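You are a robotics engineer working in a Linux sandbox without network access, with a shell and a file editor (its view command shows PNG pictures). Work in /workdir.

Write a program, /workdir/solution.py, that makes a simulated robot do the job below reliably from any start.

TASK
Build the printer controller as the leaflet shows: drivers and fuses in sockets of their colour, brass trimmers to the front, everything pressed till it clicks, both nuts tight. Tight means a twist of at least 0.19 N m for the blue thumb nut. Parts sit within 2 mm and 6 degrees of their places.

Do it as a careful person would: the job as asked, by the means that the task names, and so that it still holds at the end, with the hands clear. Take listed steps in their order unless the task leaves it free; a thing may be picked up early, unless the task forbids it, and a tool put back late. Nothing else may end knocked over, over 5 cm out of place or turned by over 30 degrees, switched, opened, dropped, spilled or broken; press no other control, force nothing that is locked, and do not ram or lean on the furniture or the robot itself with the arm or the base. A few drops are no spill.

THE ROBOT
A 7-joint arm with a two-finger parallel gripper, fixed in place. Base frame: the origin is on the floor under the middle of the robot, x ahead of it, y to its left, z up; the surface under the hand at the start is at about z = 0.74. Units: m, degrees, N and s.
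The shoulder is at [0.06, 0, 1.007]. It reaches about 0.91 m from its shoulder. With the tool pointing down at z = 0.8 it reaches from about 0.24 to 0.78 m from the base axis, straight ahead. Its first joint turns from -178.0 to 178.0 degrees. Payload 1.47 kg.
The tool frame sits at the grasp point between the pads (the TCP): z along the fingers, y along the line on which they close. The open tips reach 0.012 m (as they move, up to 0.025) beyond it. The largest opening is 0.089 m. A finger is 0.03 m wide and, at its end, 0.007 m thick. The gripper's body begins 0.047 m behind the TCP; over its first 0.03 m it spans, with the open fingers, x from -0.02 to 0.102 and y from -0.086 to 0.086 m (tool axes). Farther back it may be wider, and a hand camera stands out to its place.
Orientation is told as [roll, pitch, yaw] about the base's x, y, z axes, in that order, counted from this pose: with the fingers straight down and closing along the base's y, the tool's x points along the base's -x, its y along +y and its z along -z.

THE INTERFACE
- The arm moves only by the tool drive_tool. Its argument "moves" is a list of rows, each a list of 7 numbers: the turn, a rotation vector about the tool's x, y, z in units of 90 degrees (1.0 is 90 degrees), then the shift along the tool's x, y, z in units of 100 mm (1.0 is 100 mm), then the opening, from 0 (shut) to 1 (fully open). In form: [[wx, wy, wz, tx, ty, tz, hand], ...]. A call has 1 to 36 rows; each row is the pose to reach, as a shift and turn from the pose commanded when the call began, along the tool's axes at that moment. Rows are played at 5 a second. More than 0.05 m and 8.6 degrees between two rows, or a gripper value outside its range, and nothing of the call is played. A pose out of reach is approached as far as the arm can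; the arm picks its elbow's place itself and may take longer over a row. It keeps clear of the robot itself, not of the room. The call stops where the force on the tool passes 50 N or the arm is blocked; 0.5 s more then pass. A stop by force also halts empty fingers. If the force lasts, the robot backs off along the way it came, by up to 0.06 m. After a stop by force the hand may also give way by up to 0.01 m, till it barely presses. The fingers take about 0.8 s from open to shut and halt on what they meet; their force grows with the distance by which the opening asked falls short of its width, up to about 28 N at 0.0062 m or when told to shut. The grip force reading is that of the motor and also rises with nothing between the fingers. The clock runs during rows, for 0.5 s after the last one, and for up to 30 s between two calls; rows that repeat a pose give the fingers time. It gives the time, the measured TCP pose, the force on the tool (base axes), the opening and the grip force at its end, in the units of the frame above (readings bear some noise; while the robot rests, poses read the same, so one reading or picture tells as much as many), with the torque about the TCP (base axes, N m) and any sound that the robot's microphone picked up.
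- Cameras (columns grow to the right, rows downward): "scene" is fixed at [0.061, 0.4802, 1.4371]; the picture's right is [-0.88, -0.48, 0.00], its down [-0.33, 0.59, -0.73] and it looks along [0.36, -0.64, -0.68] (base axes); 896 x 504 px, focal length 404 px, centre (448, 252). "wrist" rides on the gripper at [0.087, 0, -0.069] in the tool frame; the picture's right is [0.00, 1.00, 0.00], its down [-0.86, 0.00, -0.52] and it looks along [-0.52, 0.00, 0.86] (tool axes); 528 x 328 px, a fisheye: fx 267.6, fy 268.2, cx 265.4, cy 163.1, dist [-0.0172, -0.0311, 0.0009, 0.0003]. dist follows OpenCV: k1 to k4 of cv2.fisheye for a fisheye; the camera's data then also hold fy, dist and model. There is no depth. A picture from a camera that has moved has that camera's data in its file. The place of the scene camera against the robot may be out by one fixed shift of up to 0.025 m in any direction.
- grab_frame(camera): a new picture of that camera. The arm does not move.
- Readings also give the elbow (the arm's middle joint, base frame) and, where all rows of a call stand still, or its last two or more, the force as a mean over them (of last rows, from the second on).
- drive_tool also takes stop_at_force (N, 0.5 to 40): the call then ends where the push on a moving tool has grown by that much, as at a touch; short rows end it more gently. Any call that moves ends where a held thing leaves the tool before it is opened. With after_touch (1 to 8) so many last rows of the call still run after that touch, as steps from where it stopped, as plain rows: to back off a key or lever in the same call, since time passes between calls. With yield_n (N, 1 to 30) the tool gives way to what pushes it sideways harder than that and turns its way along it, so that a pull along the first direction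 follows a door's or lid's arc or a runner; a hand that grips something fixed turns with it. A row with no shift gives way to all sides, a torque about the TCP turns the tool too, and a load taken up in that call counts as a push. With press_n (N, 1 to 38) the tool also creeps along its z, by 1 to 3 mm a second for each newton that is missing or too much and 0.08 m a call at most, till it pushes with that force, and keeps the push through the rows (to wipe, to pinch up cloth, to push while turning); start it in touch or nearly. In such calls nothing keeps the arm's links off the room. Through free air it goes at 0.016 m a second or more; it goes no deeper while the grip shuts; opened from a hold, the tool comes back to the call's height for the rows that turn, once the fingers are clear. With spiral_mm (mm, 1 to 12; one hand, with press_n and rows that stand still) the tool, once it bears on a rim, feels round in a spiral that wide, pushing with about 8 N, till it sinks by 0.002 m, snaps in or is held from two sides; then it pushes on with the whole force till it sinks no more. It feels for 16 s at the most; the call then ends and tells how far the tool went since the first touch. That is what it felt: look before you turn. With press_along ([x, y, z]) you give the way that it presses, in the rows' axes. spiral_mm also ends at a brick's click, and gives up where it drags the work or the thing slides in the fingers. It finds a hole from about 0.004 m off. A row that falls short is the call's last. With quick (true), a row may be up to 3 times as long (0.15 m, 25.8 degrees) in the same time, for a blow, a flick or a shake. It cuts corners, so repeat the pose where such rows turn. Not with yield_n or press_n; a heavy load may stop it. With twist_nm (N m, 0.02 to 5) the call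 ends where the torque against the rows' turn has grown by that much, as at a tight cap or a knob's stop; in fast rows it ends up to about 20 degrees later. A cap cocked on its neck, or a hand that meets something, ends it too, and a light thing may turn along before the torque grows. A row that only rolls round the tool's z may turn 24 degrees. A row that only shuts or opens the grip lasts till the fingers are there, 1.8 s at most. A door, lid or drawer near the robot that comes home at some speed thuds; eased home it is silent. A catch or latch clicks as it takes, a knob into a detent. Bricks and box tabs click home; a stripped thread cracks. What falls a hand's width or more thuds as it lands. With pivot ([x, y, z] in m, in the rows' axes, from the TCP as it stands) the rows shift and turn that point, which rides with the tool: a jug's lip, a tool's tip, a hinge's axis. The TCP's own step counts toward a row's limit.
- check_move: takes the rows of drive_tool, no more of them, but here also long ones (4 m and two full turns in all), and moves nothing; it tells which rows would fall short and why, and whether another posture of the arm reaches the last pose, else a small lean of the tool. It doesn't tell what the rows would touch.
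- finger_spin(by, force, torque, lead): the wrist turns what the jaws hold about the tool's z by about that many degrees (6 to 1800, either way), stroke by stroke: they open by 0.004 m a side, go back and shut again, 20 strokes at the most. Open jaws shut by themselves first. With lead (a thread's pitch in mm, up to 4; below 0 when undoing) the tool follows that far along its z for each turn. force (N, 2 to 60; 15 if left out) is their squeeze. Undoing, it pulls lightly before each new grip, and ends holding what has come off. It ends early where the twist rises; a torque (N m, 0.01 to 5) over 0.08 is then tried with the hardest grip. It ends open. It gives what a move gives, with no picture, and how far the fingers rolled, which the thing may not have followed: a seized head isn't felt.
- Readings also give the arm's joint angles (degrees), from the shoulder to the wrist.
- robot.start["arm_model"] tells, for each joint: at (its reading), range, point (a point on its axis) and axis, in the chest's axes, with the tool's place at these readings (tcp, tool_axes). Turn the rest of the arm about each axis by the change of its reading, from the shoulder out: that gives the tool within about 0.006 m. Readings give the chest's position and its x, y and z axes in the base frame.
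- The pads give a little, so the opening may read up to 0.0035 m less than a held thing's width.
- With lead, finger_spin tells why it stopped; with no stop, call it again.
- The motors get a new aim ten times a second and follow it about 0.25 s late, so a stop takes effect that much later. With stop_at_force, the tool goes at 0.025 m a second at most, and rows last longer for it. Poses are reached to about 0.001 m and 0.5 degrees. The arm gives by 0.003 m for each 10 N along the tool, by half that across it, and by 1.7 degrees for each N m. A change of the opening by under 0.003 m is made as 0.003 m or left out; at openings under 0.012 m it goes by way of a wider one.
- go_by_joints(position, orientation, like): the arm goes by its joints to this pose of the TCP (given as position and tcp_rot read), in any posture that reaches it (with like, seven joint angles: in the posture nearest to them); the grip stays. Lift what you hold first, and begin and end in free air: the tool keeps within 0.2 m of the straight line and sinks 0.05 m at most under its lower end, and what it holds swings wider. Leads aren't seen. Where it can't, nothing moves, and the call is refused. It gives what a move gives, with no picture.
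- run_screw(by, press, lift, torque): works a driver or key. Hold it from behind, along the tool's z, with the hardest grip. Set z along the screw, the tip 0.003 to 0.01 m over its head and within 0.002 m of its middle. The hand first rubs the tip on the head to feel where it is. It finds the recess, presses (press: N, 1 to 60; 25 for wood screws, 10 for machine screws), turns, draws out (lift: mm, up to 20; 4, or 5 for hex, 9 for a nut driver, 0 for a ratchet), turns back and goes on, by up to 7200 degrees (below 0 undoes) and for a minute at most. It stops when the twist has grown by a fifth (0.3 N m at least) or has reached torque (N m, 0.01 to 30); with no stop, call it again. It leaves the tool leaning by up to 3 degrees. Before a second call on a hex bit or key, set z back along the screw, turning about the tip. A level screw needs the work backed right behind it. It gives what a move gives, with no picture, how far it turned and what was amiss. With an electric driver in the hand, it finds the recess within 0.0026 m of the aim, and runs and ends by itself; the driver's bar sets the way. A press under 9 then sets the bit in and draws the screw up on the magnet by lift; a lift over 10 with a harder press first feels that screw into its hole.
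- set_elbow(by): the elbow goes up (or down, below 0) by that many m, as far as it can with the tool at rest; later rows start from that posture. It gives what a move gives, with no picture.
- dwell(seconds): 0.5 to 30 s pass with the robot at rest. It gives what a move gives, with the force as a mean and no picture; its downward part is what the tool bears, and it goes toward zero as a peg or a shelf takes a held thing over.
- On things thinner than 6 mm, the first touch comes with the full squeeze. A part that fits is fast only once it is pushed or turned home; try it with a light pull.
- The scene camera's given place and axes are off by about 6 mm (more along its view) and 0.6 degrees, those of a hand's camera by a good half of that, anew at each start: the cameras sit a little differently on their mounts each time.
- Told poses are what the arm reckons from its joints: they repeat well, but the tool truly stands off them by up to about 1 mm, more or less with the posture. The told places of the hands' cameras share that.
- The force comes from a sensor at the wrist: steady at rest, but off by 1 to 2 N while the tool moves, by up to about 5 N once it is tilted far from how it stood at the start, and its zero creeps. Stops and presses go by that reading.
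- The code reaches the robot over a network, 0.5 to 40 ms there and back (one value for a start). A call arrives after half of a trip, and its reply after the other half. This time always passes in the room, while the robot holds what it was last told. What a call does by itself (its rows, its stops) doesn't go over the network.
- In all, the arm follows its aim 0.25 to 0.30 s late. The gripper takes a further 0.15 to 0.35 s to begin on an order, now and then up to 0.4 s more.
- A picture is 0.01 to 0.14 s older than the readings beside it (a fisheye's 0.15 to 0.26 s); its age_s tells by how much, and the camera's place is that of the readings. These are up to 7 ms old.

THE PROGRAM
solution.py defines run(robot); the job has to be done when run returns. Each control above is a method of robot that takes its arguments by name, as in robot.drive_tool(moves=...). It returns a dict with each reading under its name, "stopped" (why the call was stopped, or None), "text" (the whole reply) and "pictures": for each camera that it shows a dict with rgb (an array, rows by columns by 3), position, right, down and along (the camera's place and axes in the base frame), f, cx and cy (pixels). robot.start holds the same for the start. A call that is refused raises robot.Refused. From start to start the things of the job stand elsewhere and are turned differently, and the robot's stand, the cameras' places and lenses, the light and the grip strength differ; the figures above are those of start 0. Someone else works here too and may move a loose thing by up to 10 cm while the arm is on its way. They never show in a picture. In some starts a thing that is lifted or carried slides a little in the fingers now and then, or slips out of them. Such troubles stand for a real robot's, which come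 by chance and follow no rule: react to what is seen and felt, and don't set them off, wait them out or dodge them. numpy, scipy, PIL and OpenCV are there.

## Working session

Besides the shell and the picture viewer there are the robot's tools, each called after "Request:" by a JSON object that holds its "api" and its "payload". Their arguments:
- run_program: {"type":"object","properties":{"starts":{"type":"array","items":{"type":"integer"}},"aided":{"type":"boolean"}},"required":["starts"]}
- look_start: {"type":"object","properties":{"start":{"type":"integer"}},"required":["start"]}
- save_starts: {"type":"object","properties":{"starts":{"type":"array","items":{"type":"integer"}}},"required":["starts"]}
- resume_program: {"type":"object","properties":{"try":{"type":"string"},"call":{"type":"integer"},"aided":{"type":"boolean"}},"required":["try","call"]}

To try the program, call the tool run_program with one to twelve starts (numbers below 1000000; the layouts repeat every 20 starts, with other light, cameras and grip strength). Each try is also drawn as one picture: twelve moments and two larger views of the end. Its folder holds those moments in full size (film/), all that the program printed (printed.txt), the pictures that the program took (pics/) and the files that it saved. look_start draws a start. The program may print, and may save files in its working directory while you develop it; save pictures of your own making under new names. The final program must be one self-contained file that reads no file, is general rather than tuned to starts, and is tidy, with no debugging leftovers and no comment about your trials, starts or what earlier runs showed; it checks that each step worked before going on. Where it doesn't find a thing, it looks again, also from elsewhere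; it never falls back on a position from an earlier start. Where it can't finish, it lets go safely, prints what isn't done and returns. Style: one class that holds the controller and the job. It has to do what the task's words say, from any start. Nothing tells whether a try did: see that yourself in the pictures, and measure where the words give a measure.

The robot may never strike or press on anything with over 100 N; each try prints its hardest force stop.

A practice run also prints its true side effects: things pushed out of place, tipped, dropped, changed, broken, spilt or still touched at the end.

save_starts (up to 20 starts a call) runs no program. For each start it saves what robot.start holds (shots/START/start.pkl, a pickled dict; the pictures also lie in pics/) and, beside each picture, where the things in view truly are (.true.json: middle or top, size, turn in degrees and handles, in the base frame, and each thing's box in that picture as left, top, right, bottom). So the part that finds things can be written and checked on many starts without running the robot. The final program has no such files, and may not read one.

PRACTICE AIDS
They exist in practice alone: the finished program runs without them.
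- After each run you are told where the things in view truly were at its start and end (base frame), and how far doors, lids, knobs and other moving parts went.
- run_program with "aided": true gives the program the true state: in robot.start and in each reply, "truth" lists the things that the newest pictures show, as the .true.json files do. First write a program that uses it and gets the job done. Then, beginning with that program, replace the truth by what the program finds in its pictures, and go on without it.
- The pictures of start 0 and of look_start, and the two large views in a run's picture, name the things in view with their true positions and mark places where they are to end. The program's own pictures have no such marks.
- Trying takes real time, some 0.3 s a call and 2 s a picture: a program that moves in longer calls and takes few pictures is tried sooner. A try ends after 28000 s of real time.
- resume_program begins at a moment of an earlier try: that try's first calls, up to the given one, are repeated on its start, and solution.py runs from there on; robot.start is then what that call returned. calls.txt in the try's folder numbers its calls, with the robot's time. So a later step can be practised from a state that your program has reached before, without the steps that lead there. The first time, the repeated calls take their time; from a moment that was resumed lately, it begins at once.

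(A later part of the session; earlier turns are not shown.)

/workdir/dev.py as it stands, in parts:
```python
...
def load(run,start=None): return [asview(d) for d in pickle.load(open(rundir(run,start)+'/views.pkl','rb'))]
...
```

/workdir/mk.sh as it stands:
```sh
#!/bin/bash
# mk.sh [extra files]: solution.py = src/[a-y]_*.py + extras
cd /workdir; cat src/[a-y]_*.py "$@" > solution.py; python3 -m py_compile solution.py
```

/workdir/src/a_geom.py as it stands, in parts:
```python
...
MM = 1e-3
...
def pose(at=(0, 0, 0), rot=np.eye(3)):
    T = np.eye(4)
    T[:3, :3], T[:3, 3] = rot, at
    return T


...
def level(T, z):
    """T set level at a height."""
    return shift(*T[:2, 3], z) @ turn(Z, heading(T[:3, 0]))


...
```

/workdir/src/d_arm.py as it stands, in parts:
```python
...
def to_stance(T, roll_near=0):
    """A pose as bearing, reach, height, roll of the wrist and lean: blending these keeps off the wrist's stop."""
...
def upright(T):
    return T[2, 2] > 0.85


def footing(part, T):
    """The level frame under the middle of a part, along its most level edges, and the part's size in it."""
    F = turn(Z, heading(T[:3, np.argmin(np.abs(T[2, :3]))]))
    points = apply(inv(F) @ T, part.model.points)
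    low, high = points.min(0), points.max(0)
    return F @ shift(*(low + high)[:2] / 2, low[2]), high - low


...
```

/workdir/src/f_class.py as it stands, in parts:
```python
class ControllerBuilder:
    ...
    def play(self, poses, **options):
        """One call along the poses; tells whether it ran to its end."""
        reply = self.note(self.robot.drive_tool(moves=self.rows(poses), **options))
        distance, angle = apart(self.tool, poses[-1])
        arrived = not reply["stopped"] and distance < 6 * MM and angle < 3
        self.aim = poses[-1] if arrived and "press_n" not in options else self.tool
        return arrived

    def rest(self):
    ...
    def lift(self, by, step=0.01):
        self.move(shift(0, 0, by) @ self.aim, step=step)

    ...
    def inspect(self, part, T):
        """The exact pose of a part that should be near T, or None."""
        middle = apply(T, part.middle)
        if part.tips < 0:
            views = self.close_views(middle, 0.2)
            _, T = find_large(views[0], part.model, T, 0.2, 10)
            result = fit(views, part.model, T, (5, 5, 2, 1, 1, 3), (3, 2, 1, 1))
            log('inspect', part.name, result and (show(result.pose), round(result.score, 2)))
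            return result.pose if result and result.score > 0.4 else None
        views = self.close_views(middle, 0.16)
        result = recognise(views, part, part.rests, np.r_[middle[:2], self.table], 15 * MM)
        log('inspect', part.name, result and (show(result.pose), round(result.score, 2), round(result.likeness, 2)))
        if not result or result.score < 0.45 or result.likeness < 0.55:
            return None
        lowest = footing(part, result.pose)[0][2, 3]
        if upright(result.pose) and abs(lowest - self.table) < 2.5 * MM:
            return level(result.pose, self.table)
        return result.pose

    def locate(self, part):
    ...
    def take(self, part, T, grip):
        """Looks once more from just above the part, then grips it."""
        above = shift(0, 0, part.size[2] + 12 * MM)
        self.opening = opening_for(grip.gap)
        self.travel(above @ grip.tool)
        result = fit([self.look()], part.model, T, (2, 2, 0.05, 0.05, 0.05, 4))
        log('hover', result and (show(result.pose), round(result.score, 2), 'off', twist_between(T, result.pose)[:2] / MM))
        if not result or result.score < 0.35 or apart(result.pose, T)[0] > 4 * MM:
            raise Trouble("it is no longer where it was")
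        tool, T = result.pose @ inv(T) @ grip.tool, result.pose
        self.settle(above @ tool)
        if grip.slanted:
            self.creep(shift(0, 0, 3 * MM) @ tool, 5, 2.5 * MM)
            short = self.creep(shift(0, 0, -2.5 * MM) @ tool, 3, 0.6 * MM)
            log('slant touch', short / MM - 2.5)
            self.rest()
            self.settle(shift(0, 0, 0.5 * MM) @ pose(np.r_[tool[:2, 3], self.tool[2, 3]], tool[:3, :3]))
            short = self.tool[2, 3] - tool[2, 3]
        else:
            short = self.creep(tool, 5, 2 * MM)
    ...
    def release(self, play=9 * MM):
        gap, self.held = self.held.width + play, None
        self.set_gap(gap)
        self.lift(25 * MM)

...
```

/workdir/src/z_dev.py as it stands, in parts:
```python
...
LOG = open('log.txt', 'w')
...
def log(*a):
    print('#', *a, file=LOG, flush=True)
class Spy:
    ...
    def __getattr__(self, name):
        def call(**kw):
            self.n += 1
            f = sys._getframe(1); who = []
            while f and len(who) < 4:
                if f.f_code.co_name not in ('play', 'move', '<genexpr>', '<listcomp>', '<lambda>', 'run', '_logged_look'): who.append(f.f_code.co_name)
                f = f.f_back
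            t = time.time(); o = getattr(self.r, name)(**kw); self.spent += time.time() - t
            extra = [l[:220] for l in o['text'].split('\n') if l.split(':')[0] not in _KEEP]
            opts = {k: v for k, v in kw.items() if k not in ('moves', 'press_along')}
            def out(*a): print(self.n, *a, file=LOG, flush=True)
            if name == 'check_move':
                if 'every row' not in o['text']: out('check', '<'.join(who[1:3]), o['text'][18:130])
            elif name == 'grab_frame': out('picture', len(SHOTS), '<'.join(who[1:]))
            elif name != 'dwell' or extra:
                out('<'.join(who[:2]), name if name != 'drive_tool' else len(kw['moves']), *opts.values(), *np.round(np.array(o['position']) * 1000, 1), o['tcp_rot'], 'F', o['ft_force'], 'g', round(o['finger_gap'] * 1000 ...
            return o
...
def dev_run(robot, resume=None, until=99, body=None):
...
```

```bash
cd /workdir && grep -n "checkpoint" runs/012_start0/log.txt; sed -n '/checkpoint 0/,$p' runs/012_start0/log.txt | cut -c1-230 | head -75; grep -c . runs/012_start0/calls.txt
```

```text
53:# ==== checkpoint 0 call 124 real 53 sim 40
# ==== checkpoint 0 call 124 real 53 sim 40
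127 travel<close_views 18 271.6 100.0 868.4 [0.1, 0.0, -179.9] F [0.4, 0.2, -0.2] g 88.8 q7 53
129 picture 24 close_views<inspect<locate
132 travel<close_views 19 274.5 103.6 868.3 [0.1, 0.3, 90.0] F [0.2, 0.2, -0.2] g 88.8 q7 128
134 picture 25 close_views<inspect<locate
# inspect board ([278.6, 101.8, 751.9, -0.5, -0.1, -88.0], np.float64(0.7))
# grip board [0.0, -0.1, 17.2, -179.5, 0.1, 0.0] cost 75 w 58.0 gap 63.0  direct
137 travel<take 6 277.8 101.4 790.8 [0.2, -0.2, 91.8] F [0.3, 0.1, -0.4] g 62.7 q7 125
139 picture 26 take<fetch<fit_part
# hover ([278.4, 101.9, 752.1, -0.4, -0.1, -88.1], np.float64(0.67), 'off', array([-0.2,  0.2]))
140 creep<take 11 5 279.2 101.8 769.6 [0.0, -0.3, 91.8] F [0.5, 0.1, -0.4] g 62.7 q7 125
142 set_gap<take 3 279.0 101.6 769.2 [-0.1, -0.1, 91.8] F [0.5, 0.1, -0.1] g 58.1 q7 125
143 lift<take 5 279.0 102.0 780.9 [-0.1, -0.1, 91.8] F [0.2, -0.2, -1.1] g 58.1 q7 125
145 travel<offer 11 422.6 -24.1 785.3 [-0.5, 0.1, 90.7] F [0.5, 0.0, -1.1] g 58.1 q7 83
147 picture 27 check_hold<offer<insert
# in hand 0.6 [ 0.3  0.3 -0.8] [ 0.7 -0.2 -0.1]
148 settle<offer 1 423.1 -25.3 775.5 [0.2, 0.4, 89.8] F [0.3, 0.3, -1.2] g 58.1 q7 81
151 picture 28 check_hold<offer<insert
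# in hand 0.58 [ 0.  0. -0.] [-0.  0.  0.]
152 creep<offer 11 4 423.4 -24.9 768.7 [0.3, 0.2, 90.0] F [0.4, -0.3, -0.6] g 58.1 q7 78 stopped in row 9: the force on the tool changed by as much as was asked; the commanded pose now lies on the row's line, as far along as the t
153 press<insert 6 7 423.6 -24.9 768.6 [0.3, 0.2, 90.1] F [-2.8, 0.2, 6.6] g 58.1 q7 78
# offered [0.3 0.2 1.3]
154 press<insert 6 16 423.6 -24.9 768.4 [0.3, 0.1, 90.1] F [-7.3, 0.3, 17.4] g 58.1 q7 77
155 press<insert 6 26 423.4 -24.8 767.5 [0.7, 0.0, 90.0] F [-10.3, 1.4, 25.2] g 58.1 q7 77 heard: snap
# pressed [0.1 0.3 0.2] True
156 set_gap<release 3 423.3 -24.8 767.6 [0.7, 0.0, 90.0] F [0.3, 0.1, -0.2] g 66.7 q7 77
157 lift<release 3 423.2 -24.5 784.3 [0.2, -0.2, 90.0] F [0.1, -0.2, -0.4] g 66.7 q7 82
# TROUBLE board the arm stopped short
159 set_gap<recover 3 423.1 -24.9 784.6 [0.2, -0.3, 90.0] F [0.2, 0.0, -0.3] g 72.9 q7 82
160 lift<recover 3 423.3 -25.1 810.3 [0.2, -0.3, 90.0] F [0.6, -0.1, -0.6] g 72.9 q7 89
163 travel<close_views 9 275.6 103.3 868.3 [0.0, 0.2, 89.8] F [0.4, 0.0, -0.5] g 88.8 q7 127
165 picture 29 close_views<inspect<locate
168 travel<close_views 19 270.8 100.6 868.9 [0.0, -0.1, -179.8] F [-0.1, -0.3, -0.6] g 88.8 q7 52
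170 picture 30 close_views<inspect<locate
# inspect board ([191.2, 80.8, 755.5, 0.3, -0.5, -82.7], np.float64(0.19))
173 travel<go_see 10 513.0 255.2 889.9 [0.3, 24.8, -179.7] F [1.1, -2.0, -0.8] g 88.8 q7 51
175 picture 31 go_see<survey<locate
178 travel<go_see 8 512.2 106.0 889.6 [-0.1, 25.3, -179.7] F [1.2, -2.4, -0.9] g 88.8 q7 46
180 picture 32 go_see<survey<locate
183 travel<go_see 6 513.8 -45.3 889.3 [-0.2, 24.6, 179.8] F [1.2, -2.3, -1.1] g 88.8 q7 24
185 picture 33 go_see<survey<locate
188 travel<go_see 8 514.5 -194.4 889.8 [0.0, 25.3, -179.6] F [0.9, -2.2, -0.7] g 88.8 q7 3
190 picture 34 go_see<survey<locate
193 travel<go_see 8 513.8 -344.6 890.3 [0.1, 24.8, -179.9] F [1.1, -2.2, -0.7] g 88.8 q7 -13
195 picture 35 go_see<survey<locate
198 travel<go_see 8 374.3 -346.1 889.6 [-0.2, 25.3, -179.7] F [1.1, -2.5, -1.0] g 88.8 q7 -24
200 picture 36 go_see<survey<locate
203 travel<go_see 8 374.5 -194.1 889.5 [0.2, 24.8, -179.5] F [1.1, -2.2, -0.8] g 88.8 q7 -6
205 picture 37 go_see<survey<locate
208 travel<go_see 6 374.1 -45.1 890.1 [0.1, 25.2, 179.9] F [1.2, -2.2, -0.9] g 88.8 q7 19
210 picture 38 go_see<survey<locate
213 travel<go_see 7 372.4 105.5 890.5 [-0.2, 24.9, -179.5] F [1.2, -2.2, -0.7] g 88.8 q7 49
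215 picture 39 go_see<survey<locate
218 travel<go_see 6 373.0 253.9 890.1 [-0.2, 25.0, 179.9] F [1.2, -2.3, -0.6] g 88.8 q7 72
220 picture 40 go_see<survey<locate
223 travel<go_see 6 222.8 256.0 890.1 [0.2, 24.9, -179.9] F [1.3, -2.2, -0.7] g 88.8 q7 84
225 picture 41 go_see<survey<locate
228 travel<go_see 7 223.0 105.6 890.2 [-0.5, 25.1, -179.8] F [1.2, -2.1, -0.9] g 88.8 q7 97
230 picture 42 go_see<survey<locate
231 check best_in_reach<go_see row 8, 9, 10, 11 (row 8: joint 2, 4 at its end (1 is at the shoulder); short by 0.009 m and 1.0 degrees; another
234 travel<go_see 10 258.7 -45.4 896.4 [0.0, 11.8, -179.7] F [0.7, -1.2, -0.4] g 88.8 q7 40
236 picture 43 go_see<survey<locate
239 travel<go_see 9 223.9 -195.8 889.7 [-0.3, 24.7, 179.9] F [1.3, -2.4, -0.9] g 88.8 q7 -10
241 picture 44 go_see<survey<locate
244 travel<go_see 6 225.5 -346.0 891.0 [0.0, 25.1, -179.6] F [1.2, -2.9, -0.8] g 88.8 q7 -24
246 picture 45 go_see<survey<locate
249 travel<close_views 13 419.2 -29.5 869.5 [0.0, 0.2, 180.0] F [0.3, -0.4, -0.3] g 88.8 q7 35
251 picture 46 close_views<inspect<locate
254 travel<close_views 17 423.3 -32.9 869.0 [-0.3, 0.2, -90.3] F [0.4, -0.3, -0.3] g 88.8 q7 -47
256 picture 47 close_views<inspect<locate
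# inspect board ([422.8, -25.0, 751.1, -0.4, 0.3, -89.8], np.float64(0.75))
# grip board [-0.1, -0.1, 16.9, -179.6, -0.3, -0.0] cost 0 w 58.0 gap 68.0  direct
259 travel<take 22 423.4 -27.7 813.6 [0.2, 0.1, 144.2] F [0.5, -0.2, -0.5] g 68.0 q7 71
260 travel<take 10 423.3 -25.0 789.4 [0.0, 0.2, 90.4] F [0.1, 0.0, -0.2] g 68.0 q7 118
262 picture 48 take<fetch<fit_part
343
```

```bash
cd /workdir && grep -h "stopped in row" runs/012_start0/log.txt | head -2 | cut -c100-400; python3 - <<'E'
s=open('src/f_class.py').read()
s=s.replace('''        arrived = not reply["stopped"] and distance < 6 * MM and angle < 3
        self.aim = poses[-1] if arrived and "press_n" not in options else self.tool
        return arrived
''','''        on_aim = not reply["stopped"] and "press_n" not in options and distance < 3 * MM and angle < 2
        self.aim = poses[-1] if on_aim else self.tool
        return not reply["stopped"] and distance < 15 * MM and angle < 4
''')
s=s.replace('''            return result.pose if result and result.score > 0.4 else None''','''            return level(result.pose, result.pose[2, 3]) if result and result.score > 0.4 else None''')
s=s.replace('''        lowest = footing(part, result.pose)[0][2, 3]
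        if upright(result.pose) and abs(lowest - self.table) < 2.5 * MM:
            return level(result.pose, self.table)
        return result.pose
''','''        T = result.pose
        return level(T, T[2, 3] if T[2, 3] > self.table + 2.5 * MM else self.table) if T[2, 2] > 0.995 else T
''')
s=s.replace("self.lift(25 * MM)","self.lift(30 * MM)")
open('src/f_class.py','w').write(s)
s=open('src/z_dev.py').read()
s=s.replace("extra = [l[:220] for l in","extra = [l.replace('the force on the tool changed by as much as was asked; the commanded pose now lies on the', 'TOUCH').split(\" row's line\")[0][:420] for l in")
s=s.replace("print('#', *a, file=LOG, flush=True)","print('#', *[str(x).replace('np.float64', '').replace('array', '') for x in a], file=LOG, flush=True)")
open('src/z_dev.py','w').write(s)
E
cat > x1.py <<'E'
def run(robot):
    dev_run(robot, resume=('012_start0', 0))
E
./mk.sh src/z_dev.py x1.py
```

```text
 row 9: the force on the tool changed by as much as was asked; the commanded pose now lies on the row's line, as far along as the tool got
n row 10: the force on the tool changed by as much as was asked; the commanded pose now lies on the row's line, as far along as the tool got
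```

Request:
{"api": "resume_program", "payload": {"try": "012_start0", "call": 124}}

```text
start 0: the program ran to its end; ended at 1854 s after 1571 calls; force stops 0; side effects: none; picture: runs/013_start0/film.png
truly, at the start (base frame, m): controller cover middle [0.545, 0.011, 0.756], turned -92.0 degrees; controller board middle [0.279, 0.102, 0.757], turned -88.0 degrees; red stepper driver middle [0.311, -0.287, 0.746], turned -70.0 degrees; green stepper driver middle [0.274, -0.049, 0.746], turned -100.0 degrees; purple stepper driver middle [0.239, -0.215, 0.746], turned 168.0 degrees; white stepper driver middle [0.336, -0.143, 0.746], turned -100.0 degrees; blue stepper driver middle [0.279, -0.13, 0.746], turned -49.0 degrees; small heat sink middle [0.49, -0.131, 0.746], turned 117.0 degrees; small heat sink middle [0.574, -0.206, 0.746], turned 21.0 degrees; small heat sink middle [0.484, 0.078, 0.746], turned -46.0 degrees; small heat sink middle [0.279, -0.083, 0.746], turned 38.0 degrees; small heat sink middle [0.365, 0.045, 0.746], turned -71.0 degrees; radio module middle [0.221, -0.07, 0.747], turned -20.0 degrees; red fuse middle [0.425, 0.18, 0.755], turned -90.0 degrees; yellow fuse middle [0.381, 0.18, 0.755], turned -90.0 degrees; green terminal block middle [0.444, 0.108, 0.747], turned 69.0 degrees
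truly, at the end (base frame, m): controller cover middle [0.545, 0.011, 0.756], turned -92.0 degrees; controller board middle [0.423, -0.025, 0.756], turned -90.0 degrees; red stepper driver middle [0.437, 0.043, 0.761], turned -90.0 degrees; green stepper driver middle [0.437, 0.009, 0.761], turned -90.0 degrees; purple stepper driver middle [0.438, -0.025, 0.761], turned -90.0 degrees; white stepper driver middle [0.438, -0.059, 0.761], turned -90.0 degrees; blue stepper driver middle [0.438, -0.093, 0.761], turned -90.0 degrees; small heat sink middle [0.439, 0.009, 0.773], turned 90.0 degrees; small heat sink middle [0.44, -0.025, 0.773], turned 90.0 degrees; small heat sink middle [0.44, -0.093, 0.773], turned 90.0 degrees; small heat sink middle [0.439, 0.043, 0.773], turned 90.0 degrees; small heat sink middle [0.44, -0.059, 0.773], turned 90.0 degrees; radio module middle [0.405, -0.025, 0.762], turned -90.0 degrees; red fuse middle [0.405, 0.012, 0.764], turned -90.0 degrees; yellow fuse middle [0.405, -0.062, 0.764], turned 90.0 degrees; green terminal block middle [0.405, 0.049, 0.764], turned 90.0 degrees
red driver: it is no longer where it was
terminal block: no grip on it suits its seat
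terminal block: no pose for it is in reach
terminal block: no pose for it is in reach
rouble: no pose for it is in reach

During handling of the above exception, another exception occurred:

Traceback (most recent call last):
  File "solution.py", line 1409, in dev_run
    b.fit_part(part, b.base @ seat)
    ~~~~~~~~~~^^^^^^^^^^^^^^^^^^^^^
  File "solution.py", line 1320, in fit_part
    self.recover()
    ~~~~~~~~~~~~^^
  File "solution.py", line 1304, in recover
    self.lift(30 * MM)
    ~~~~~~~~~^^^^^^^^^
  File "solution.py", line 916, in lift
    self.move(shift(0, 0, by) @ self.aim, step=step)
    ~~~~~~~~~^^^^^^^^^^^^^^^^^^^^^^^^^^^^^^^^^^^^^^^
  File "solution.py", line 894, in move
    raise Trouble("the arm stopped short")
<run_path>.Trouble: the arm stopped short
```

```bash
cd /workdir && grep "^#" runs/013_start0/log.txt | cut -c1-170 | sed -n 1,190p
```

```text
# ==== checkpoint 0 call 125 real 30 sim 0
# inspect board ([278.5, 101.9, 751.9, -0.4, -0.0, -87.9], (0.69))
# grip board [-0.0, 0.0, 17.7, 180.0, 0.0, 0.0] cost 75 w 58.0 gap 63.0  direct
# hover ([278.6, 101.9, 751.9, -0.0, -0.0, -88.0], (0.69), 'off', ([0.1, 0. ]))
# in hand 0.59 [-0.2  0.3  0.1] [ 0.1 -0.1 -0.1]
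# in hand 0.57 [ 0.   0.  -0.1] [-0.2  0.1  0. ]
# offered [ 0.2 -0.2  1.3]
# pressed [-0.2  0.1 -0.8] True
# seated board 0.77 [-0.  -0.1  0.2] [-0.1  0.5  0. ]
# ==== checkpoint 1 call 185 real 64 sim 27
# ranked red driver [(1.03, [311.9, -287.4]), (0.66, [346.3, -417.3]), (0.6, [342.5, -461.3]), (0.57, [740.2, 226.0]), (0.56, [335.6, -197.3]), (0.55, [724.2, 224.0])]
# inspect red driver ([310.8, -287.0, 741.0, -0.4, 0.2, -69.6], (0.81), 0.92)
# grip red driver [-0.0, 8.0, 32.3, 180.0, 0.0, 90.0] cost 364 w 15.2 gap 25.2  
# hover ([309.9, -286.7, 740.0, -0.0, -0.0, -70.8], (0.05), 'off', ([-0.8,  0.3]))
# TROUBLE red driver it is no longer where it was
# ranked red driver [(1.03, [311.9, -287.4]), (0.66, [346.3, -417.3]), (0.6, [342.5, -461.3]), (0.57, [740.2, 226.0]), (0.56, [335.6, -197.3]), (0.55, [724.2, 224.0])]
# inspect red driver ([322.1, -262.5, 740.2, -0.0, -0.0, -2.5], (0.04), 0.02)
# inspect red driver ([339.9, -433.8, 739.7, -0.6, -0.0, -135.6], (0.19), 0.51)
# inspect red driver ([342.6, -447.4, 739.9, -0.0, -0.1, -80.5], (0.2), 0.36)
# ranked red driver [(1.06, [387.7, -225.2]), (0.67, [346.3, -417.3]), (0.59, [340.5, -463.3]), (0.59, [738.2, 224.0]), (0.56, [335.6, -195.3]), (0.56, [722.2, 224.0])]
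# inspect red driver ([385.9, -225.7, 740.0, -0.7, 0.7, -58.1], (0.82), 0.89)
# grip red driver [0.0, 0.0, 32.3, 180.0, 0.0, 90.0] cost 0 w 15.2 gap 25.2  direct
# hover ([386.1, -225.5, 740.0, 0.0, -0.0, -57.6], (0.64), 'off', ([0.2, 0.2]))
# in hand 0.33 [-0.6 -0.  -0.3] [ 0.  -1.7 -0.1]
# in hand 0.42 [-0.6 -0.  -0.5] [-0.  -2.4  0. ]
# offered [0.5 0.4 5.6]
# spiralled [-0.7 -0.6  0.6]
# pressed [-0.7 -0.6  0.6] True
# seated red driver 0.72 [0.  0.3 0.2] [ 0.7  0.1 -0.4]
# ==== checkpoint 2 call 371 real 163 sim 110
# ranked green driver [(0.95, [273.1, -47.5]), (0.6, [678.7, 79.8]), (0.59, [279.4, -131.5]), (0.58, [219.1, -67.7]), (0.57, [241.7, -215.7]), (0.56, [491.4, -132.8])]
# inspect green driver ([273.4, -48.5, 740.3, -0.5, 0.5, -100.3], (0.83), 0.86)
# grip green driver [0.0, -0.0, 32.3, 180.0, 0.0, 0.0] cost 0 w 20.3 gap 30.3  direct
# hover ([273.6, -48.4, 740.0, 0.0, -0.0, -100.6], (0.7), 'off', ([0.2, 0.1]))
# in hand 0.41 [-0.6  0.1 -0.5] [ 0. -3. -0.]
# in hand 0.67 [ 0.8 -0.   0.2] [-0.1  3.2  0.1]
# offered [ 0.5 -0.4  1.5]
# pressed [0.1 0.  0.3] True
# seated green driver 0.71 [0.1 0.3 0.1] [-0.5 -0.4 -0.3]
# ==== checkpoint 3 call 432 real 204 sim 144
# ranked purple driver [(0.85, [241.7, -215.7]), (0.78, [279.4, -131.5]), (0.66, [678.7, 79.8]), (0.6, [491.4, -132.8]), (0.59, [219.1, -67.7]), (0.57, [335.4, -143.3])]
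# inspect purple driver ([238.8, -215.2, 740.2, 0.0, 0.5, 168.5], (0.74), 0.91)
# grip purple driver [-0.0, 0.0, 32.3, 180.0, 0.0, 180.0] cost 0 w 20.3 gap 30.3  direct
# hover ([238.7, -215.2, 740.0, -0.0, 0.0, 169.1], (0.64), 'off', ([-0.1, -0.1]))
# in hand 0.55 [ 0.9 -0.  -0.5] [ 0.  -5.1  0.1]
# in hand 0.57 [-0.8  0.1 -0.1] [ 0.   4.2 -0.1]
# offered [0.3 0.2 1.9]
# pressed [0.3 0.2 0.7] True
# seated purple driver 0.72 [-0.2  0.1  0.4] [ 0.3 -0.1  0.4]
# ==== checkpoint 4 call 491 real 242 sim 175
# ranked white driver [(1.02, [335.4, -143.3]), (0.61, [219.1, -67.7]), (0.58, [678.7, 79.8]), (0.54, [279.4, -131.5]), (0.53, [738.2, 224.0]), (0.52, [722.2, 224.0])]
# inspect white driver ([336.6, -143.0, 740.3, 1.5, 2.2, -99.1], (0.89), 0.92)
# grip white driver [0.0, 0.0, 32.3, 180.0, 0.0, 0.0] cost 0 w 20.3 gap 30.3  direct
# hover ([336.4, -143.4, 740.0, -0.0, -0.0, -99.9], (0.9), 'off', ([-0.1, -0.3]))
# in hand 0.58 [ 0.3  0.1 -0.1] [ 0.   1.7 -0. ]
# in hand 0.7 [-0.4  0.   0.1] [-0.  -0.5  0.1]
# offered [0.2 0.2 1.1]
# pressed [ 0.2  0.3 -0.2] True
# seated white driver 0.8 [0.3 0.1 0.4] [-2.2 -0.3  0.3]
# ==== checkpoint 5 call 548 real 280 sim 207
# ranked blue driver [(0.93, [279.4, -131.5]), (0.57, [525.6, -188.7]), (0.57, [678.7, 79.8]), (0.55, [219.1, -67.7]), (0.53, [675.5, -164.2]), (0.53, [491.4, -132.8])]
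# inspect blue driver ([279.0, -130.2, 740.3, -0.6, -0.5, -49.1], (0.79), 0.87)
# grip blue driver [0.0, 0.0, 32.3, 180.0, 0.0, 0.0] cost 0 w 20.3 gap 30.3  direct
# hover ([279.0, -129.7, 740.0, 0.0, -0.0, -49.4], (0.82), 'off', ([-0.1,  0.5]))
# in hand 0.41 [ 0.2  0.1 -0.5] [ 0.  -0.3  0. ]
# in hand 0.7 [-0. -0. -0.] [-0.   0.8 -0.1]
# offered [-0.   0.2  1.7]
# pressed [0.1 0.4 0.1] True
# seated blue driver 0.67 [-0.2 -0.   0.6] [-0.3  0.3 -0. ]
# ==== checkpoint 6 call 604 real 318 sim 239
# ranked heat sink [(0.86, [279.2, -85.5]), (0.85, [575.6, -206.5]), (0.82, [491.4, -132.8]), (0.81, [364.8, 46.8]), (0.75, [482.7, 77.2]), (0.64, [424.3, 179.0])]
# inspect heat sink ([279.6, -83.1, 739.7, -0.0, -2.7, 37.9], (0.9), 0.8)
# grip heat sink [0.0, -0.0, 28.3, 180.0, 0.0, 0.0] cost 0 w 13.0 gap 23.0  direct
# hover ([279.2, -83.8, 740.0, -0.0, -0.0, 38.0], (0.8), 'off', ([-0.4, -0.6]))
# in hand 0.75 [0.2 0.1 0.1] [-0.1  1.   0.2]
# in hand 0.7 [ 0.1  0.2 -0.2] [-0.  -0.3  0.1]
# offered [0.9 0.2 1.3]
# pressed [ 0.7 -0.4  0. ] True
# seated heat sink 0.83 [-0.1 -0.   0.4] [ 1.6  0.7 -0.8]
# ==== checkpoint 7 call 653 real 344 sim 262
# ranked heat sink [(0.85, [575.6, -206.5]), (0.82, [491.4, -132.8]), (0.81, [364.8, 46.8]), (0.75, [482.7, 77.2]), (0.64, [424.3, 179.0]), (0.63, [219.1, -67.7])]
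# inspect heat sink ([574.1, -206.0, 741.3, 0.2, 0.2, 21.1], (0.64), 0.54)
# inspect heat sink ([489.9, -131.3, 739.8, 0.0, 1.4, 117.2], (0.91), 0.83)
# grip heat sink [0.0, 0.0, 28.3, 180.0, 0.0, 0.0] cost 0 w 13.0 gap 23.0  direct
# hover ([489.4, -129.8, 740.0, -0.0, -0.0, 117.1], (0.49), 'off', ([-0.5,  1.5]))
# in hand 0.55 [-0.4 -0.1  0.2] [ 0. -0. -0.]
# in hand 0.77 [-1.2  0.1 -0.4] [ 0.  -0.2 -0. ]
# offered [ 0.6 -0.3  1.4]
# pressed [ 0.6 -0.2  0.1] True
# seated heat sink 0.82 [ 0.  -0.2  0.1] [ 0.6  0.3 -0.2]
# ==== checkpoint 8 call 720 real 375 sim 293
# ranked heat sink [(0.85, [575.6, -206.5]), (0.81, [364.8, 46.8]), (0.75, [482.7, 77.2]), (0.64, [424.3, 179.0]), (0.63, [219.1, -67.7]), (0.63, [448.6, 107.1])]
# inspect heat sink ([574.0, -206.2, 738.4, 0.0, -1.3, 21.2], (0.72), 0.56)
# grip heat sink [0.0, 0.0, 28.3, 180.0, 0.0, 180.0] cost 0 w 13.0 gap 23.0  direct
# hover ([573.8, -206.1, 740.0, -0.0, -0.0, 21.2], (0.8), 'off', ([-0.1,  0.1]))
# in hand 0.81 [-0.4 -0.2  0.1] [ 0.   1.1 -0.1]
# in hand 0.88 [-0.4 -0.1  0.2] [ 0.  -0.8 -0.1]
# offered [0.8 0.5 0.8]
# pressed [ 0.5  0.7 -0.4] True
# seated heat sink 0.82 [0.1 0.1 0.9] [-1.2  0.2  0.4]
# ==== checkpoint 9 call 772 real 401 sim 317
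# ranked heat sink [(0.81, [364.8, 46.8]), (0.75, [482.7, 77.2]), (0.64, [424.3, 179.0]), (0.63, [219.1, -67.7]), (0.63, [448.6, 107.1]), (0.59, [662.9, 5.8])]
# inspect heat sink ([365.2, 44.6, 740.3, -0.4, 2.4, 108.7], (0.82), 0.79)
# grip heat sink [-0.0, 0.0, 28.3, 180.0, 0.0, 0.0] cost 0 w 13.0 gap 23.0  direct
# hover ([364.8, 45.3, 740.0, -0.0, 0.0, 108.0], (0.77), 'off', ([-0.4,  0.6]))
# in hand 0.78 [-0.3 -0.   0. ] [ 0.   1.4 -0.1]
# in hand 0.85 [-0.4  0.   0.3] [ 0.  -0.4 -0.1]
# offered [0.6 0.5 1.1]
# pressed [ 0.3  0.3 -0.3] True
# seated heat sink 0.79 [ 0.  -0.2  0.1] [-1.7 -0.1 -0. ]
# ==== checkpoint 10 call 825 real 429 sim 345
# ranked heat sink [(0.75, [482.7, 77.2]), (0.64, [424.3, 179.0]), (0.63, [219.1, -67.7]), (0.63, [448.6, 107.1]), (0.59, [662.9, 5.8]), (0.57, [402.3, 180.9])]
# inspect heat sink ([484.3, 77.8, 740.2, -0.4, 2.4, 133.2], (0.84), 0.84)
# grip heat sink [-0.0, -0.0, 28.3, 180.0, 0.0, 0.0] cost 0 w 13.0 gap 23.0  direct
# hover ([484.3, 78.1, 740.0, 0.0, -0.0, 134.6], (0.79), 'off', ([-0.1,  0.2]))
# in hand 0.88 [ 0.1 -0.  -0.2] [-0.   0.8  0. ]
# in hand 0.88 [ 0.1 -0.1 -0. ] [ 0.   0.1 -0. ]
# offered [0.6 0.3 1.2]
# pressed [-0.   0.5  0.1] True
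# seated heat sink 0.83 [-0.1 -0.3  0.1] [-1.3 -0.   0.4]
# ==== checkpoint 11 call 886 real 460 sim 376
# ranked red fuse [(0.89, [402.3, 180.9]), (0.86, [424.3, 179.0]), (0.73, [346.3, -417.3]), (0.7, [270.1, -357.6]), (0.7, [340.5, -463.3]), (0.67, [276.4, 166.5])]
# inspect red fuse ([425.5, 180.1, 745.3, -0.9, 0.4, 90.6], (0.53), 0.83)
# grip red fuse [0.0, 0.0, 35.0, 180.0, 0.0, 0.0] cost 695 w 5.0 gap 15.0  direct
# hover ([425.1, 180.0, 745.3, 0.0, 0.0, 90.0], (0.52), 'off', ([-0.4, -0.1]))
# in hand 0.5 [-0.1 -0.7  0. ] [-0.   0.3 -0.1]
# in hand 0.52 [0.2 0.4 0.1] [0.  0.8 0. ]
# offered [-0.2  0.1  6.4]
# spiralled [-1.9  1.   1.5]
# pressed [-1.9  1.   1.5] True
# seated red fuse 0.41 [0.2 0.  1.4] [-2.3 -0.9 -0.2]
# ==== checkpoint 12 call 944 real 504 sim 413
# ranked yellow fuse [(0.71, [380.3, 178.8]), (0.7, [276.4, 166.5]), (0.7, [296.3, 172.5]), (0.68, [280.7, 54.5]), (0.68, [282.8, 36.5]), (0.68, [402.3, 180.9])]
# inspect yellow fuse ([380.8, 177.0, 740.6, 0.5, 1.5, 90.3], (0.31), 0.73)
# inspect yellow fuse ([298.6, 160.2, 744.9, 73.5, -2.5, -178.5], (0.37), 0.67)
# inspect yellow fuse ([298.8, 184.4, 744.0, 71.2, -1.4, 0.9], (0.39), 0.65)
# ranked yellow fuse [(0.76, [374.3, 190.8]), (0.75, [372.3, 170.8]), (0.74, [392.3, 178.9]), (0.7, [276.4, 166.5]), (0.7, [298.3, 172.5]), (0.69, [280.8, 36.5])]
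# inspect yellow fuse ([378.0, 180.1, 739.1, -0.9, -0.1, 90.4], (0.22), 0.45)
# inspect yellow fuse ([381.0, 182.6, 740.3, -0.2, -0.5, 90.6], (0.27), 0.72)
# inspect yellow fuse ([381.1, 179.7, 744.8, -1.0, 0.9, 90.4], (0.45), 0.82)
# grip yellow fuse [0.0, -0.0, 35.0, 180.0, 0.0, 0.0] cost 726 w 5.0 gap 10.0  direct
# hover ([381.2, 179.8, 744.8, -0.0, 0.0, 89.9], (0.36), 'off', ([0. , 0.1]))
# in hand 0.41 [-0.   0.7 -0.1] [ 0.  -0.1  0.1]
# in hand 0.34 [ 0.  -0.1 -0.1] [-0.  -0.9 -0. ]
# offered [-0.6  0.5  6.2]
# spiralled [-1.2  2.3  0.8]
# pressed [-1.2  2.3  0.8] True
# seated yellow fuse 0.56 [-1.2 -0.4  1.4] [-0.9  0.4 -0.1]
# ==== checkpoint 13 call 1130 real 609 sim 500
# ranked radio module [(0.88, [219.1, -67.7]), (0.87, [231.2, -77.7]), (0.71, [724.2, 224.0]), (0.68, [740.2, 224.0]), (0.6, [340.5, -459.3]), (0.53, [448.6, 105.1])]
# inspect radio module ([220.8, -69.6, 740.0, 1.1, -0.4, 70.3], (0.86), 0.83)
# grip radio module [-0.0, -8.0, 32.3, -180.0, 0.0, -90.0] cost 403 w 15.2 gap 25.2  
# hover ([220.9, -69.7, 740.0, -0.0, -0.0, 70.3], (0.66), 'off', ([ 0.1, -0.1]))
# put down [447.7, -219.0, 740.0, -0.0, -0.0, 60.0] touch -0.4005152496619999
# inspect radio module ([448.0, -218.7, 740.2, 0.5, 0.3, 60.4], (0.89), 0.83)
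# grip radio module [0.0, 0.0, 32.3, 180.0, 0.0, 0.0] cost 0 w 20.3 gap 30.3  direct
# hover ([448.1, -218.6, 740.0, 0.0, 0.0, 60.7], (0.93), 'off', ([0.2, 0.1]))
# in hand 0.65 [-0.7  0.1 -0.1] [ 0.  -1.1 -0.1]
# in hand 0.69 [ 0.6 -0.  -0.3] [ 0.1  0.7 -0.1]
# offered [-0.1  0.5  4.7]
# spiralled [-1.9 -0.7  0.3]
# pressed [-1.9 -0.7  0.3] True
# seated radio module 0.78 [-0.8 -0.5  0.3] [ 2.9 -1.2 -0.5]
# ==== checkpoint 14 call 1211 real 668 sim 555
# ranked terminal block [(1.01, [323.0, -37.4]), (0.83, [448.6, 105.1]), (0.65, [724.2, 224.0]), (0.63, [740.2, 224.0]), (0.56, [270.4, -429.6]), (0.53, [447.4, -149.0])]
# inspect terminal block ([323.2, -47.3, 745.1, -89.0, -0.4, 0.8], (0.88), 0.86)
# grip terminal block [0.2, -20.9, 10.9, -91.0, 0.0, 0.4] cost 300 w 21.2 gap 31.2  
# hover ([322.9, -47.5, 745.1, -89.0, -0.4, 0.7], (0.75), 'off', ([-0.3, -0.1]))
# put down [457.8, -216.2, 745.4, -89.0, -0.4, 105.0] touch -0.5133149432379156
# inspect terminal block ([457.5, -215.5, 746.1, -91.7, -1.1, 105.0], (0.84), 0.87)
# grip terminal block [0.4, -20.5, 9.9, -88.3, -0.0, 1.1] cost 300 w 21.3 gap 31.3  
# hover ([457.3, -215.2, 746.1, -91.7, -1.1, 105.5], (0.62), 'off', ([-0.1,  0.3]))
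# put down [457.8, -216.2, 746.3, -91.7, -1.1, 105.0] touch 0.06140467525240023
# inspect terminal block ([457.3, -216.5, 745.5, -91.3, -0.6, 105.1], (0.83), 0.86)
# grip terminal block [0.2, -20.6, 10.1, -88.7, -0.0, 0.6] cost 300 w 21.2 gap 31.2  
# hover ([457.6, -216.5, 745.5, -91.3, -0.6, 105.4], (0.6), 'off', ([ 0.4, -0. ]))
# put down [457.8, -216.2, 746.1, -91.3, -0.6, 105.0] touch -0.43541361836762693
# inspect terminal block ([457.6, -216.3, 745.6, -91.8, -0.6, 104.9], (0.84), 0.86)
# grip terminal block [0.2, -20.6, 9.9, -88.2, -0.0, 0.6] cost 300 w 21.3 gap 31.3  
# hover ([457.9, -216.2, 745.6, -91.8, -0.6, 105.3], (0.6), 'off', ([0.3, 0.1]))
# put down [457.8, -216.2, 746.3, -91.8, -0.6, 105.0] touch -0.5844792262055218
# inspect terminal block ([457.5, -216.4, 745.7, -91.1, -1.2, 105.2], (0.83), 0.87)
# grip terminal block [0.4, -20.6, 10.1, 0.0, 88.9, 91.2] cost 300 w 21.2 gap 31.2  
# hover ([457.7, -216.4, 745.7, -91.1, -1.2, 104.8], (0.67), 'off', ([ 0.2, -0.1]))
# put down [457.8, -216.2, 746.1, -91.1, -1.2, 105.0] touch -0.3398962718423846
# inspect terminal block ([458.1, -215.3, 745.9, -91.6, 0.9, 106.1], (0.85), 0.88)
# TROUBLE terminal block no grip on it suits its seat
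# ranked terminal block [(0.83, [448.6, 105.1]), (0.65, [724.2, 224.0]), (0.63, [740.2, 224.0]), (0.56, [270.4, -429.6]), (0.53, [447.4, -149.0]), (0.52, [348.3, -417.3])
# inspect terminal block ([434.3, 111.1, 747.6, -92.9, -3.3, -110.3], (0.69), 0.57)
# grip terminal block [-11.9, -21.5, 9.5, -87.1, 0.6, -8.7] cost 511 w 21.5 gap 26.5  
```

View /workdir/runs/013_start0/film.png

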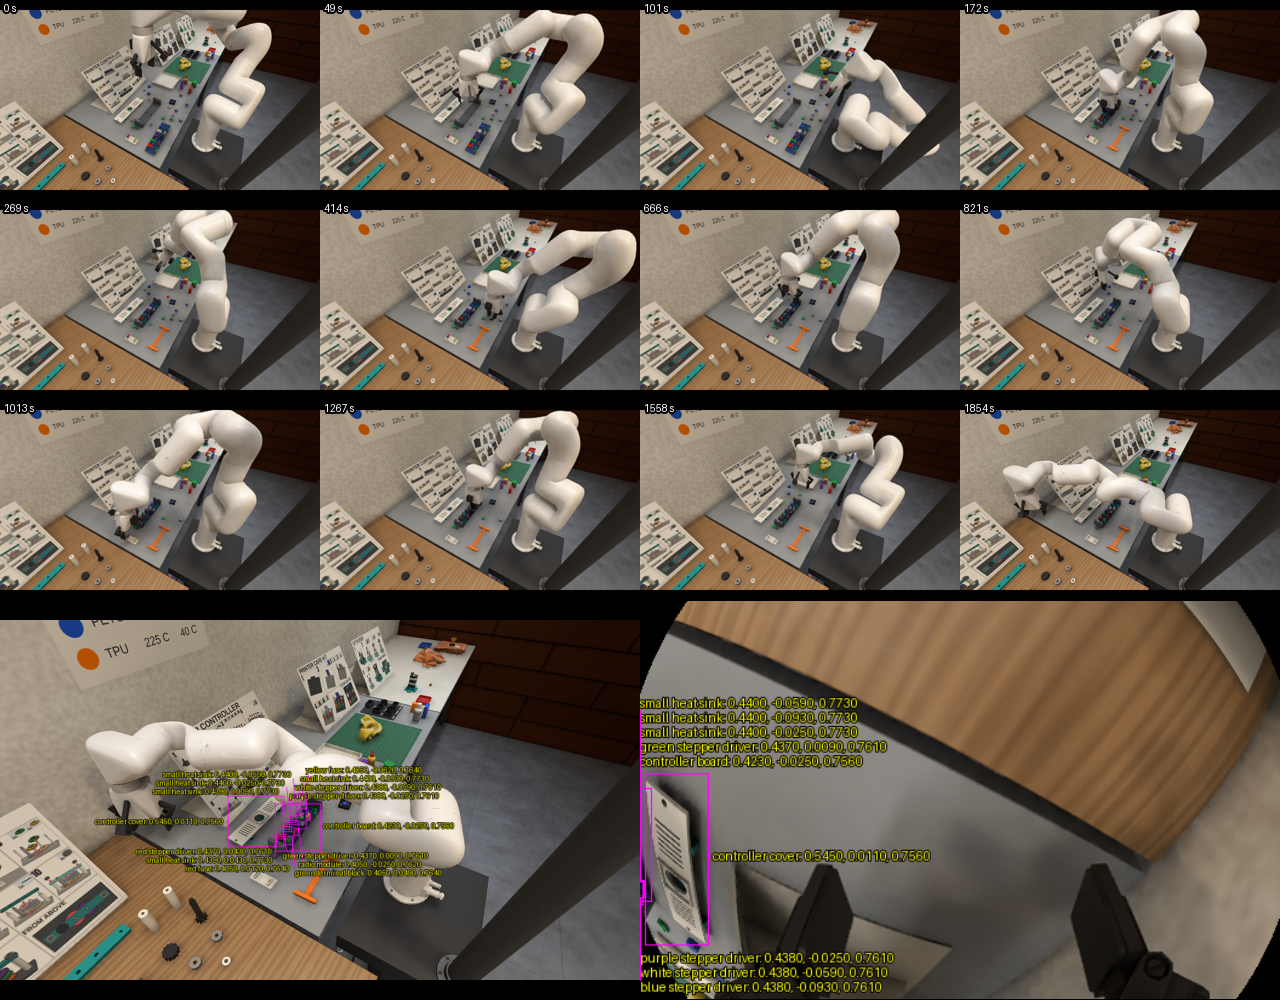

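```bash
cd /workdir && grep "^#" runs/013_start0/log.txt | cut -c1-170 | sed -n '191,$p'; grep -c " check " runs/013_start0/log.txt; sed -n '/checkpoint 14/,$p' runs/013_start0/log.txt | grep " check " | cut -c1-200 | awk 'NR%12==1' | head -12; python3 - <<'E'
from dev import *
vs=pickle.load(open('runs/013_start0/views.pkl','rb'))
for d in vs[::7]: print(d['number'],d['step'],d['name'][:24],np.round(d['joints']).astype(int),np.round(to_stance(d['tool']),2))
st=pickle.load(open('shots/0/start.pkl','rb')); print(st['arm_model'])
E
```

```text
# hover ([434.2, 111.2, 747.6, -92.9, -3.3, -110.7], (0.45), 'off', ([-0.2,  0.1]))
# put down [318.6, -286.5, 747.2, -92.9, -3.3, -29.8] touch 0.36508106716049227
# inspect terminal block ([319.8, -287.0, 745.3, -89.1, -0.2, -30.0], (0.89), 0.88)
# grip terminal block [0.1, -20.8, 18.8, -179.8, -89.1, 90.0] cost 364 w 21.0 gap 31.0  
# hover ([319.8, -287.0, 745.3, -89.1, -0.2, -29.8], (0.93), 'off', ([ 0. , -0.1]))
# put down [323.9, -287.9, 745.4, -89.1, -0.2, -0.0] touch 0.034158948557298174
# inspect terminal block ([323.9, -287.8, 745.3, -88.7, -0.7, -0.5], (0.89), 0.87)
# grip terminal block [0.3, -20.1, 31.1, 180.0, 28.7, -89.3] cost 0 w 21.1 gap 31.1 slanted 
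# hover ([323.9, -287.9, 745.3, -88.7, -0.7, -0.1], (0.91), 'off', ([ 0., -0.]))
# slant touch -0.6739132304304762
# put down [323.5, -277.3, 740.1, 1.3, -0.5, 105.0] touch -0.12150289547241044
# inspect terminal block ([323.7, -277.4, 740.5, -0.4, 0.0, 105.1], (0.84), 0.85)
# grip terminal block [0.0, -0.0, 36.3, 180.0, 0.0, 90.0] cost 0 w 21.0 gap 31.0  direct
# hover ([323.6, -277.2, 740.0, -0.0, 0.0, 105.5], (0.61), 'off', ([-0.1,  0.2]))
# in hand 0.74 [-1.1  0.1  0.5] [ 0.1 -5.6 -0.1]
# in hand 0.31 [-0.9 -0.1  0.2] [ 0. -2. -0.]
# offered [0.6 0.  8. ]
# spiralled [-0.9 -0.3  1.9]
# pressed [-0.4 -0.4  0.2] True
# seated terminal block 0.51 [0.5 0.3 1. ] [-0.4 -0.8 -0.4]
# ==== checkpoint 15 call 1530 real 869 sim 726
# ranked terminal block [(0.65, [724.2, 224.0]), (0.63, [740.2, 224.0]), (0.56, [270.4, -429.6]), (0.53, [447.4, -149.0]), (0.52, [348.3, -417.3]), (0.51, [340.5, -459.3]
# inspect terminal block ([740.4, 245.2, 738.1, 6.8, 0.1, 179.5], (0.24), 0.35)
# inspect terminal block ([739.9, 244.7, 737.1, 8.3, -0.0, 179.5], (0.26), 0.36)
# TROUBLE terminal block no pose for it is in reach
# ranked terminal block [(0.65, [724.2, 224.0]), (0.63, [740.2, 224.0]), (0.56, [270.4, -429.6]), (0.53, [447.4, -149.0]), (0.52, [348.3, -417.3]), (0.51, [340.5, -459.3]
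# inspect terminal block ([730.6, 244.6, 737.1, 8.1, -0.0, 179.9], (0.24), 0.36)
# inspect terminal block ([734.8, 247.0, 740.0, -2.9, 0.2, -1.3], (0.18), 0.32)
# TROUBLE terminal block no pose for it is in reach
121
1531 check best_in_reach<close_views row 11, 12 (row 11: the arm is stretched; short by 0.015 m and 0.0 degrees; no clear posture reaches the last po
1563 check best_in_reach<close_views row 1, 2 (row 1: the arm is stretched; short by 0.046 m and 0.0 degrees; another posture of the arm reaches the 
1575 check best_in_reach<close_views row 1, 2 (row 1: the arm is stretched; short by 0.068 m and 0.0 degrees; another posture of the arm reaches the 
1587 check best_in_reach<close_views row 1, 2 (row 1: the arm is stretched; short by 0.068 m and 0.0 degrees; another posture of the arm reaches the 
1599 check best_in_reach<close_views row 1 (row 1: the arm is stretched; short by 0.068 m and 0.0 degrees; another posture of the arm reaches the las
1634 check best_in_reach<close_views row 1, 2 (row 1: the arm is stretched; short by 0.108 m and 0.0 degrees; another posture of the arm reaches the 
1646 check best_in_reach<close_views row 1, 2 (row 1: the arm is stretched; short by 0.104 m and 0.0 degrees; another posture of the arm reaches the 
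1658 check best_in_reach<close_views row 1, 2 (row 1: the arm is stretched; short by 0.104 m and 0.0 degrees; another posture of the arm reaches the 
1670 check best_in_reach<close_views row 1, 2 (row 1: the arm is stretched; short by 0.108 m and 0.0 degrees; another posture of the arm reaches the 
1682 check best_in_reach<close_views row 1, 2 (row 1: the arm is stretched; short by 0.108 m and 0.0 degrees; another posture of the arm reaches the 
0 0 close_views<inspect<loca [ 62 -53 -40 168 -35  63  53] [ 25.3    0.23   0.87 -25.4   -0.04  -0.09]
7 1 close_views<inspect<loca [  3 -28 -75 165 -62  15  15] [-51.32   0.34   0.81  21.6    7.27 -18.63]
14 1 close_views<inspect<loca [-15   4 -42 133   4  24   0] [-57.32   0.52   0.9   -2.67  -0.83 -19.98]
21 1 go_see<survey<locate<fet [ 10  -5 -63 139  30  32 -78] [-47.63   0.47   0.89  47.77  18.47 -17.15]
28 1 go_see<survey<locate<fet [  51 -116  -49  173  -61  111   40] [-12.68   0.2    0.9   13.18   2.83 -12.07]
35 1 check_hold<offer<insert< [ 98 -51 -92 142 -65  59  52] [ 6.5   0.38  0.8  -6.    0.18 -0.22]
42 2 check_hold<offer<insert< [ 25   2 -22 147  -5  32  98] [  1.55   0.38   0.8  -91.55  -3.59   0.3 ]
49 3 check_hold<offer<insert< [  48    4  -53  147   14   32 -108] [-4.35  0.38  0.8  94.55  4.68  0.47]
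56 4 check_hold<offer<insert< [ 17   3 -26 147   6  31  76] [ -9.05   0.38   0.8  -80.85   1.71   0.07]
63 5 check_hold<offer<insert< [  0   4 -13 145   1  31  76] [-13.82   0.39   0.8  -76.08  -0.41   0.  ]
70 6 check_hold<offer<insert< [ 42   2 -35 146   1  32 -84] [ 6.53  0.38  0.8  83.77 -0.95  0.51]
77 7 take<fetch<fit_part<dev_ [   7   15  -24  133   11   34 -142] [-17.04   0.45   0.79 134.34   0.14   0.14]
84 8 take<fetch<fit_part<dev_ [ 10  35 -36 107  27  46 119] [ -21.85    0.55    0.79 -137.05   -0.29   -0.13]
91 9 take<fetch<fit_part<dev_ [ 54 -14 -50 161 -22  30 -84] [  8.41   0.31   0.79 100.29  -0.21   0.06]
98 10 take<fetch<fit_part<dev_ [  24   11  -13  137    5   32 -126] [ 10.33   0.43   0.79 122.77   0.11  -0.17]
105 11 take<fetch<fit_part<dev_ [ 30   4  -3 142   0  35 -64] [26.26  0.41  0.81 64.34 -0.27 -0.09]
112 12 close_views<inspect<loca [ 28 -20   6 165   3  35 -59] [33.18  0.28  0.82 56.82 -0.08 -0.31]
119 12 go_see<survey<locate<fet [-24   0   0 139  29  20 -50] [-23.23   0.49   0.89  23.28   9.67 -22.95]
126 12 go_see<survey<locate<fet [ 24 -52  54 166  24  42  51] [ 57.38   0.3    0.89 -57.06 -21.01 -13.73]
133 12 close_views<inspect<loca [ 94  -6 -62 146  -9  37 129] [  32.19    0.38    0.83 -121.99   -0.39    0.13]
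140 12 close_views<fit_part<dev [ 54 -21 -62 151 -28  43 104] [ -6.95   0.35   0.84 -82.95  -0.01   0.1 ]
147 13 take<fetch<fit_part<dev_ [ 74 -64 -95 128 -71  71 -43] [-29.29   0.44   0.8   89.79   0.     0.1 ]
154 14 take<fetch<fit_part<dev_ [ 56 -54 -75 164 -65  60  37] [-8.07  0.27  0.8   8.67 -0.23  0.17]
161 14 close_views<inspect<fetc [ 72 -62 -92 125 -68  72 -77] [-31.66   0.46   0.82 121.46   0.1   -0.17]
168 14 close_views<inspect<fetc [  78  -23 -106  135  -33   44   56] [-28.05   0.43   0.82 -31.85  -0.08   0.05]
175 14 close_views<inspect<fetc [  85    5 -126  148  -19   33  -85] [-46.45   0.38   0.82 106.95 -14.16  -4.32]
182 14 check_hold<offer<insert< [113  33 -97 154  57  38 -32] [ 8.22  0.35  0.8  -8.11 -0.71 -5.66]
189 15 close_views<inspect<loca [24 68 -7 36  7 77 80] [ 21.68   0.72   0.82 -81.58   0.01  -0.1 ]
{'at': [75.04, -46.43, -42.76, 118.16, -29.81, 98.26, -142.18], 'range': [[-175.0, 175.0], [-116.0, 118.0], [-175.0, 175.0], [-3.0, 181.0], [-175.0, 175.0], [-95.0, 178.0], [-175.0, 175.0]], 'point': [[0.06, 0.0, 0.0], [0.06, 0.0, 0.0], [0.0052, -0.2051, 0.202], [0.0465, -0.1886, 0.2299], [0.3302, -0.0171, 0.3456], [0.3302, -0.0171, 0.3456], [0.3903, 0.0295, 0.2486]], 'axis': [[0.0, 0.0, 1.0], [-0.9661, 0.2581, 0.0], [-0.187, -0.6999, 0.6893], [-0.5885, 0.6416, 0.4919], [0.7817, 0.6069, 0.1436], [-0.6133, 0.7899, 0.0], [-0.0001, -0.0001, -1.0]], 'slides': [False, False, False, False, False, False, False], 'tcp': [0.3903, 0.0295, 0.0988], 'tool_axes': [[-1.0, -0.0001, 0.0001], [-0.0001, 1.0, -0.0001], [-0.0001, -0.0001, -1.0]]}
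```

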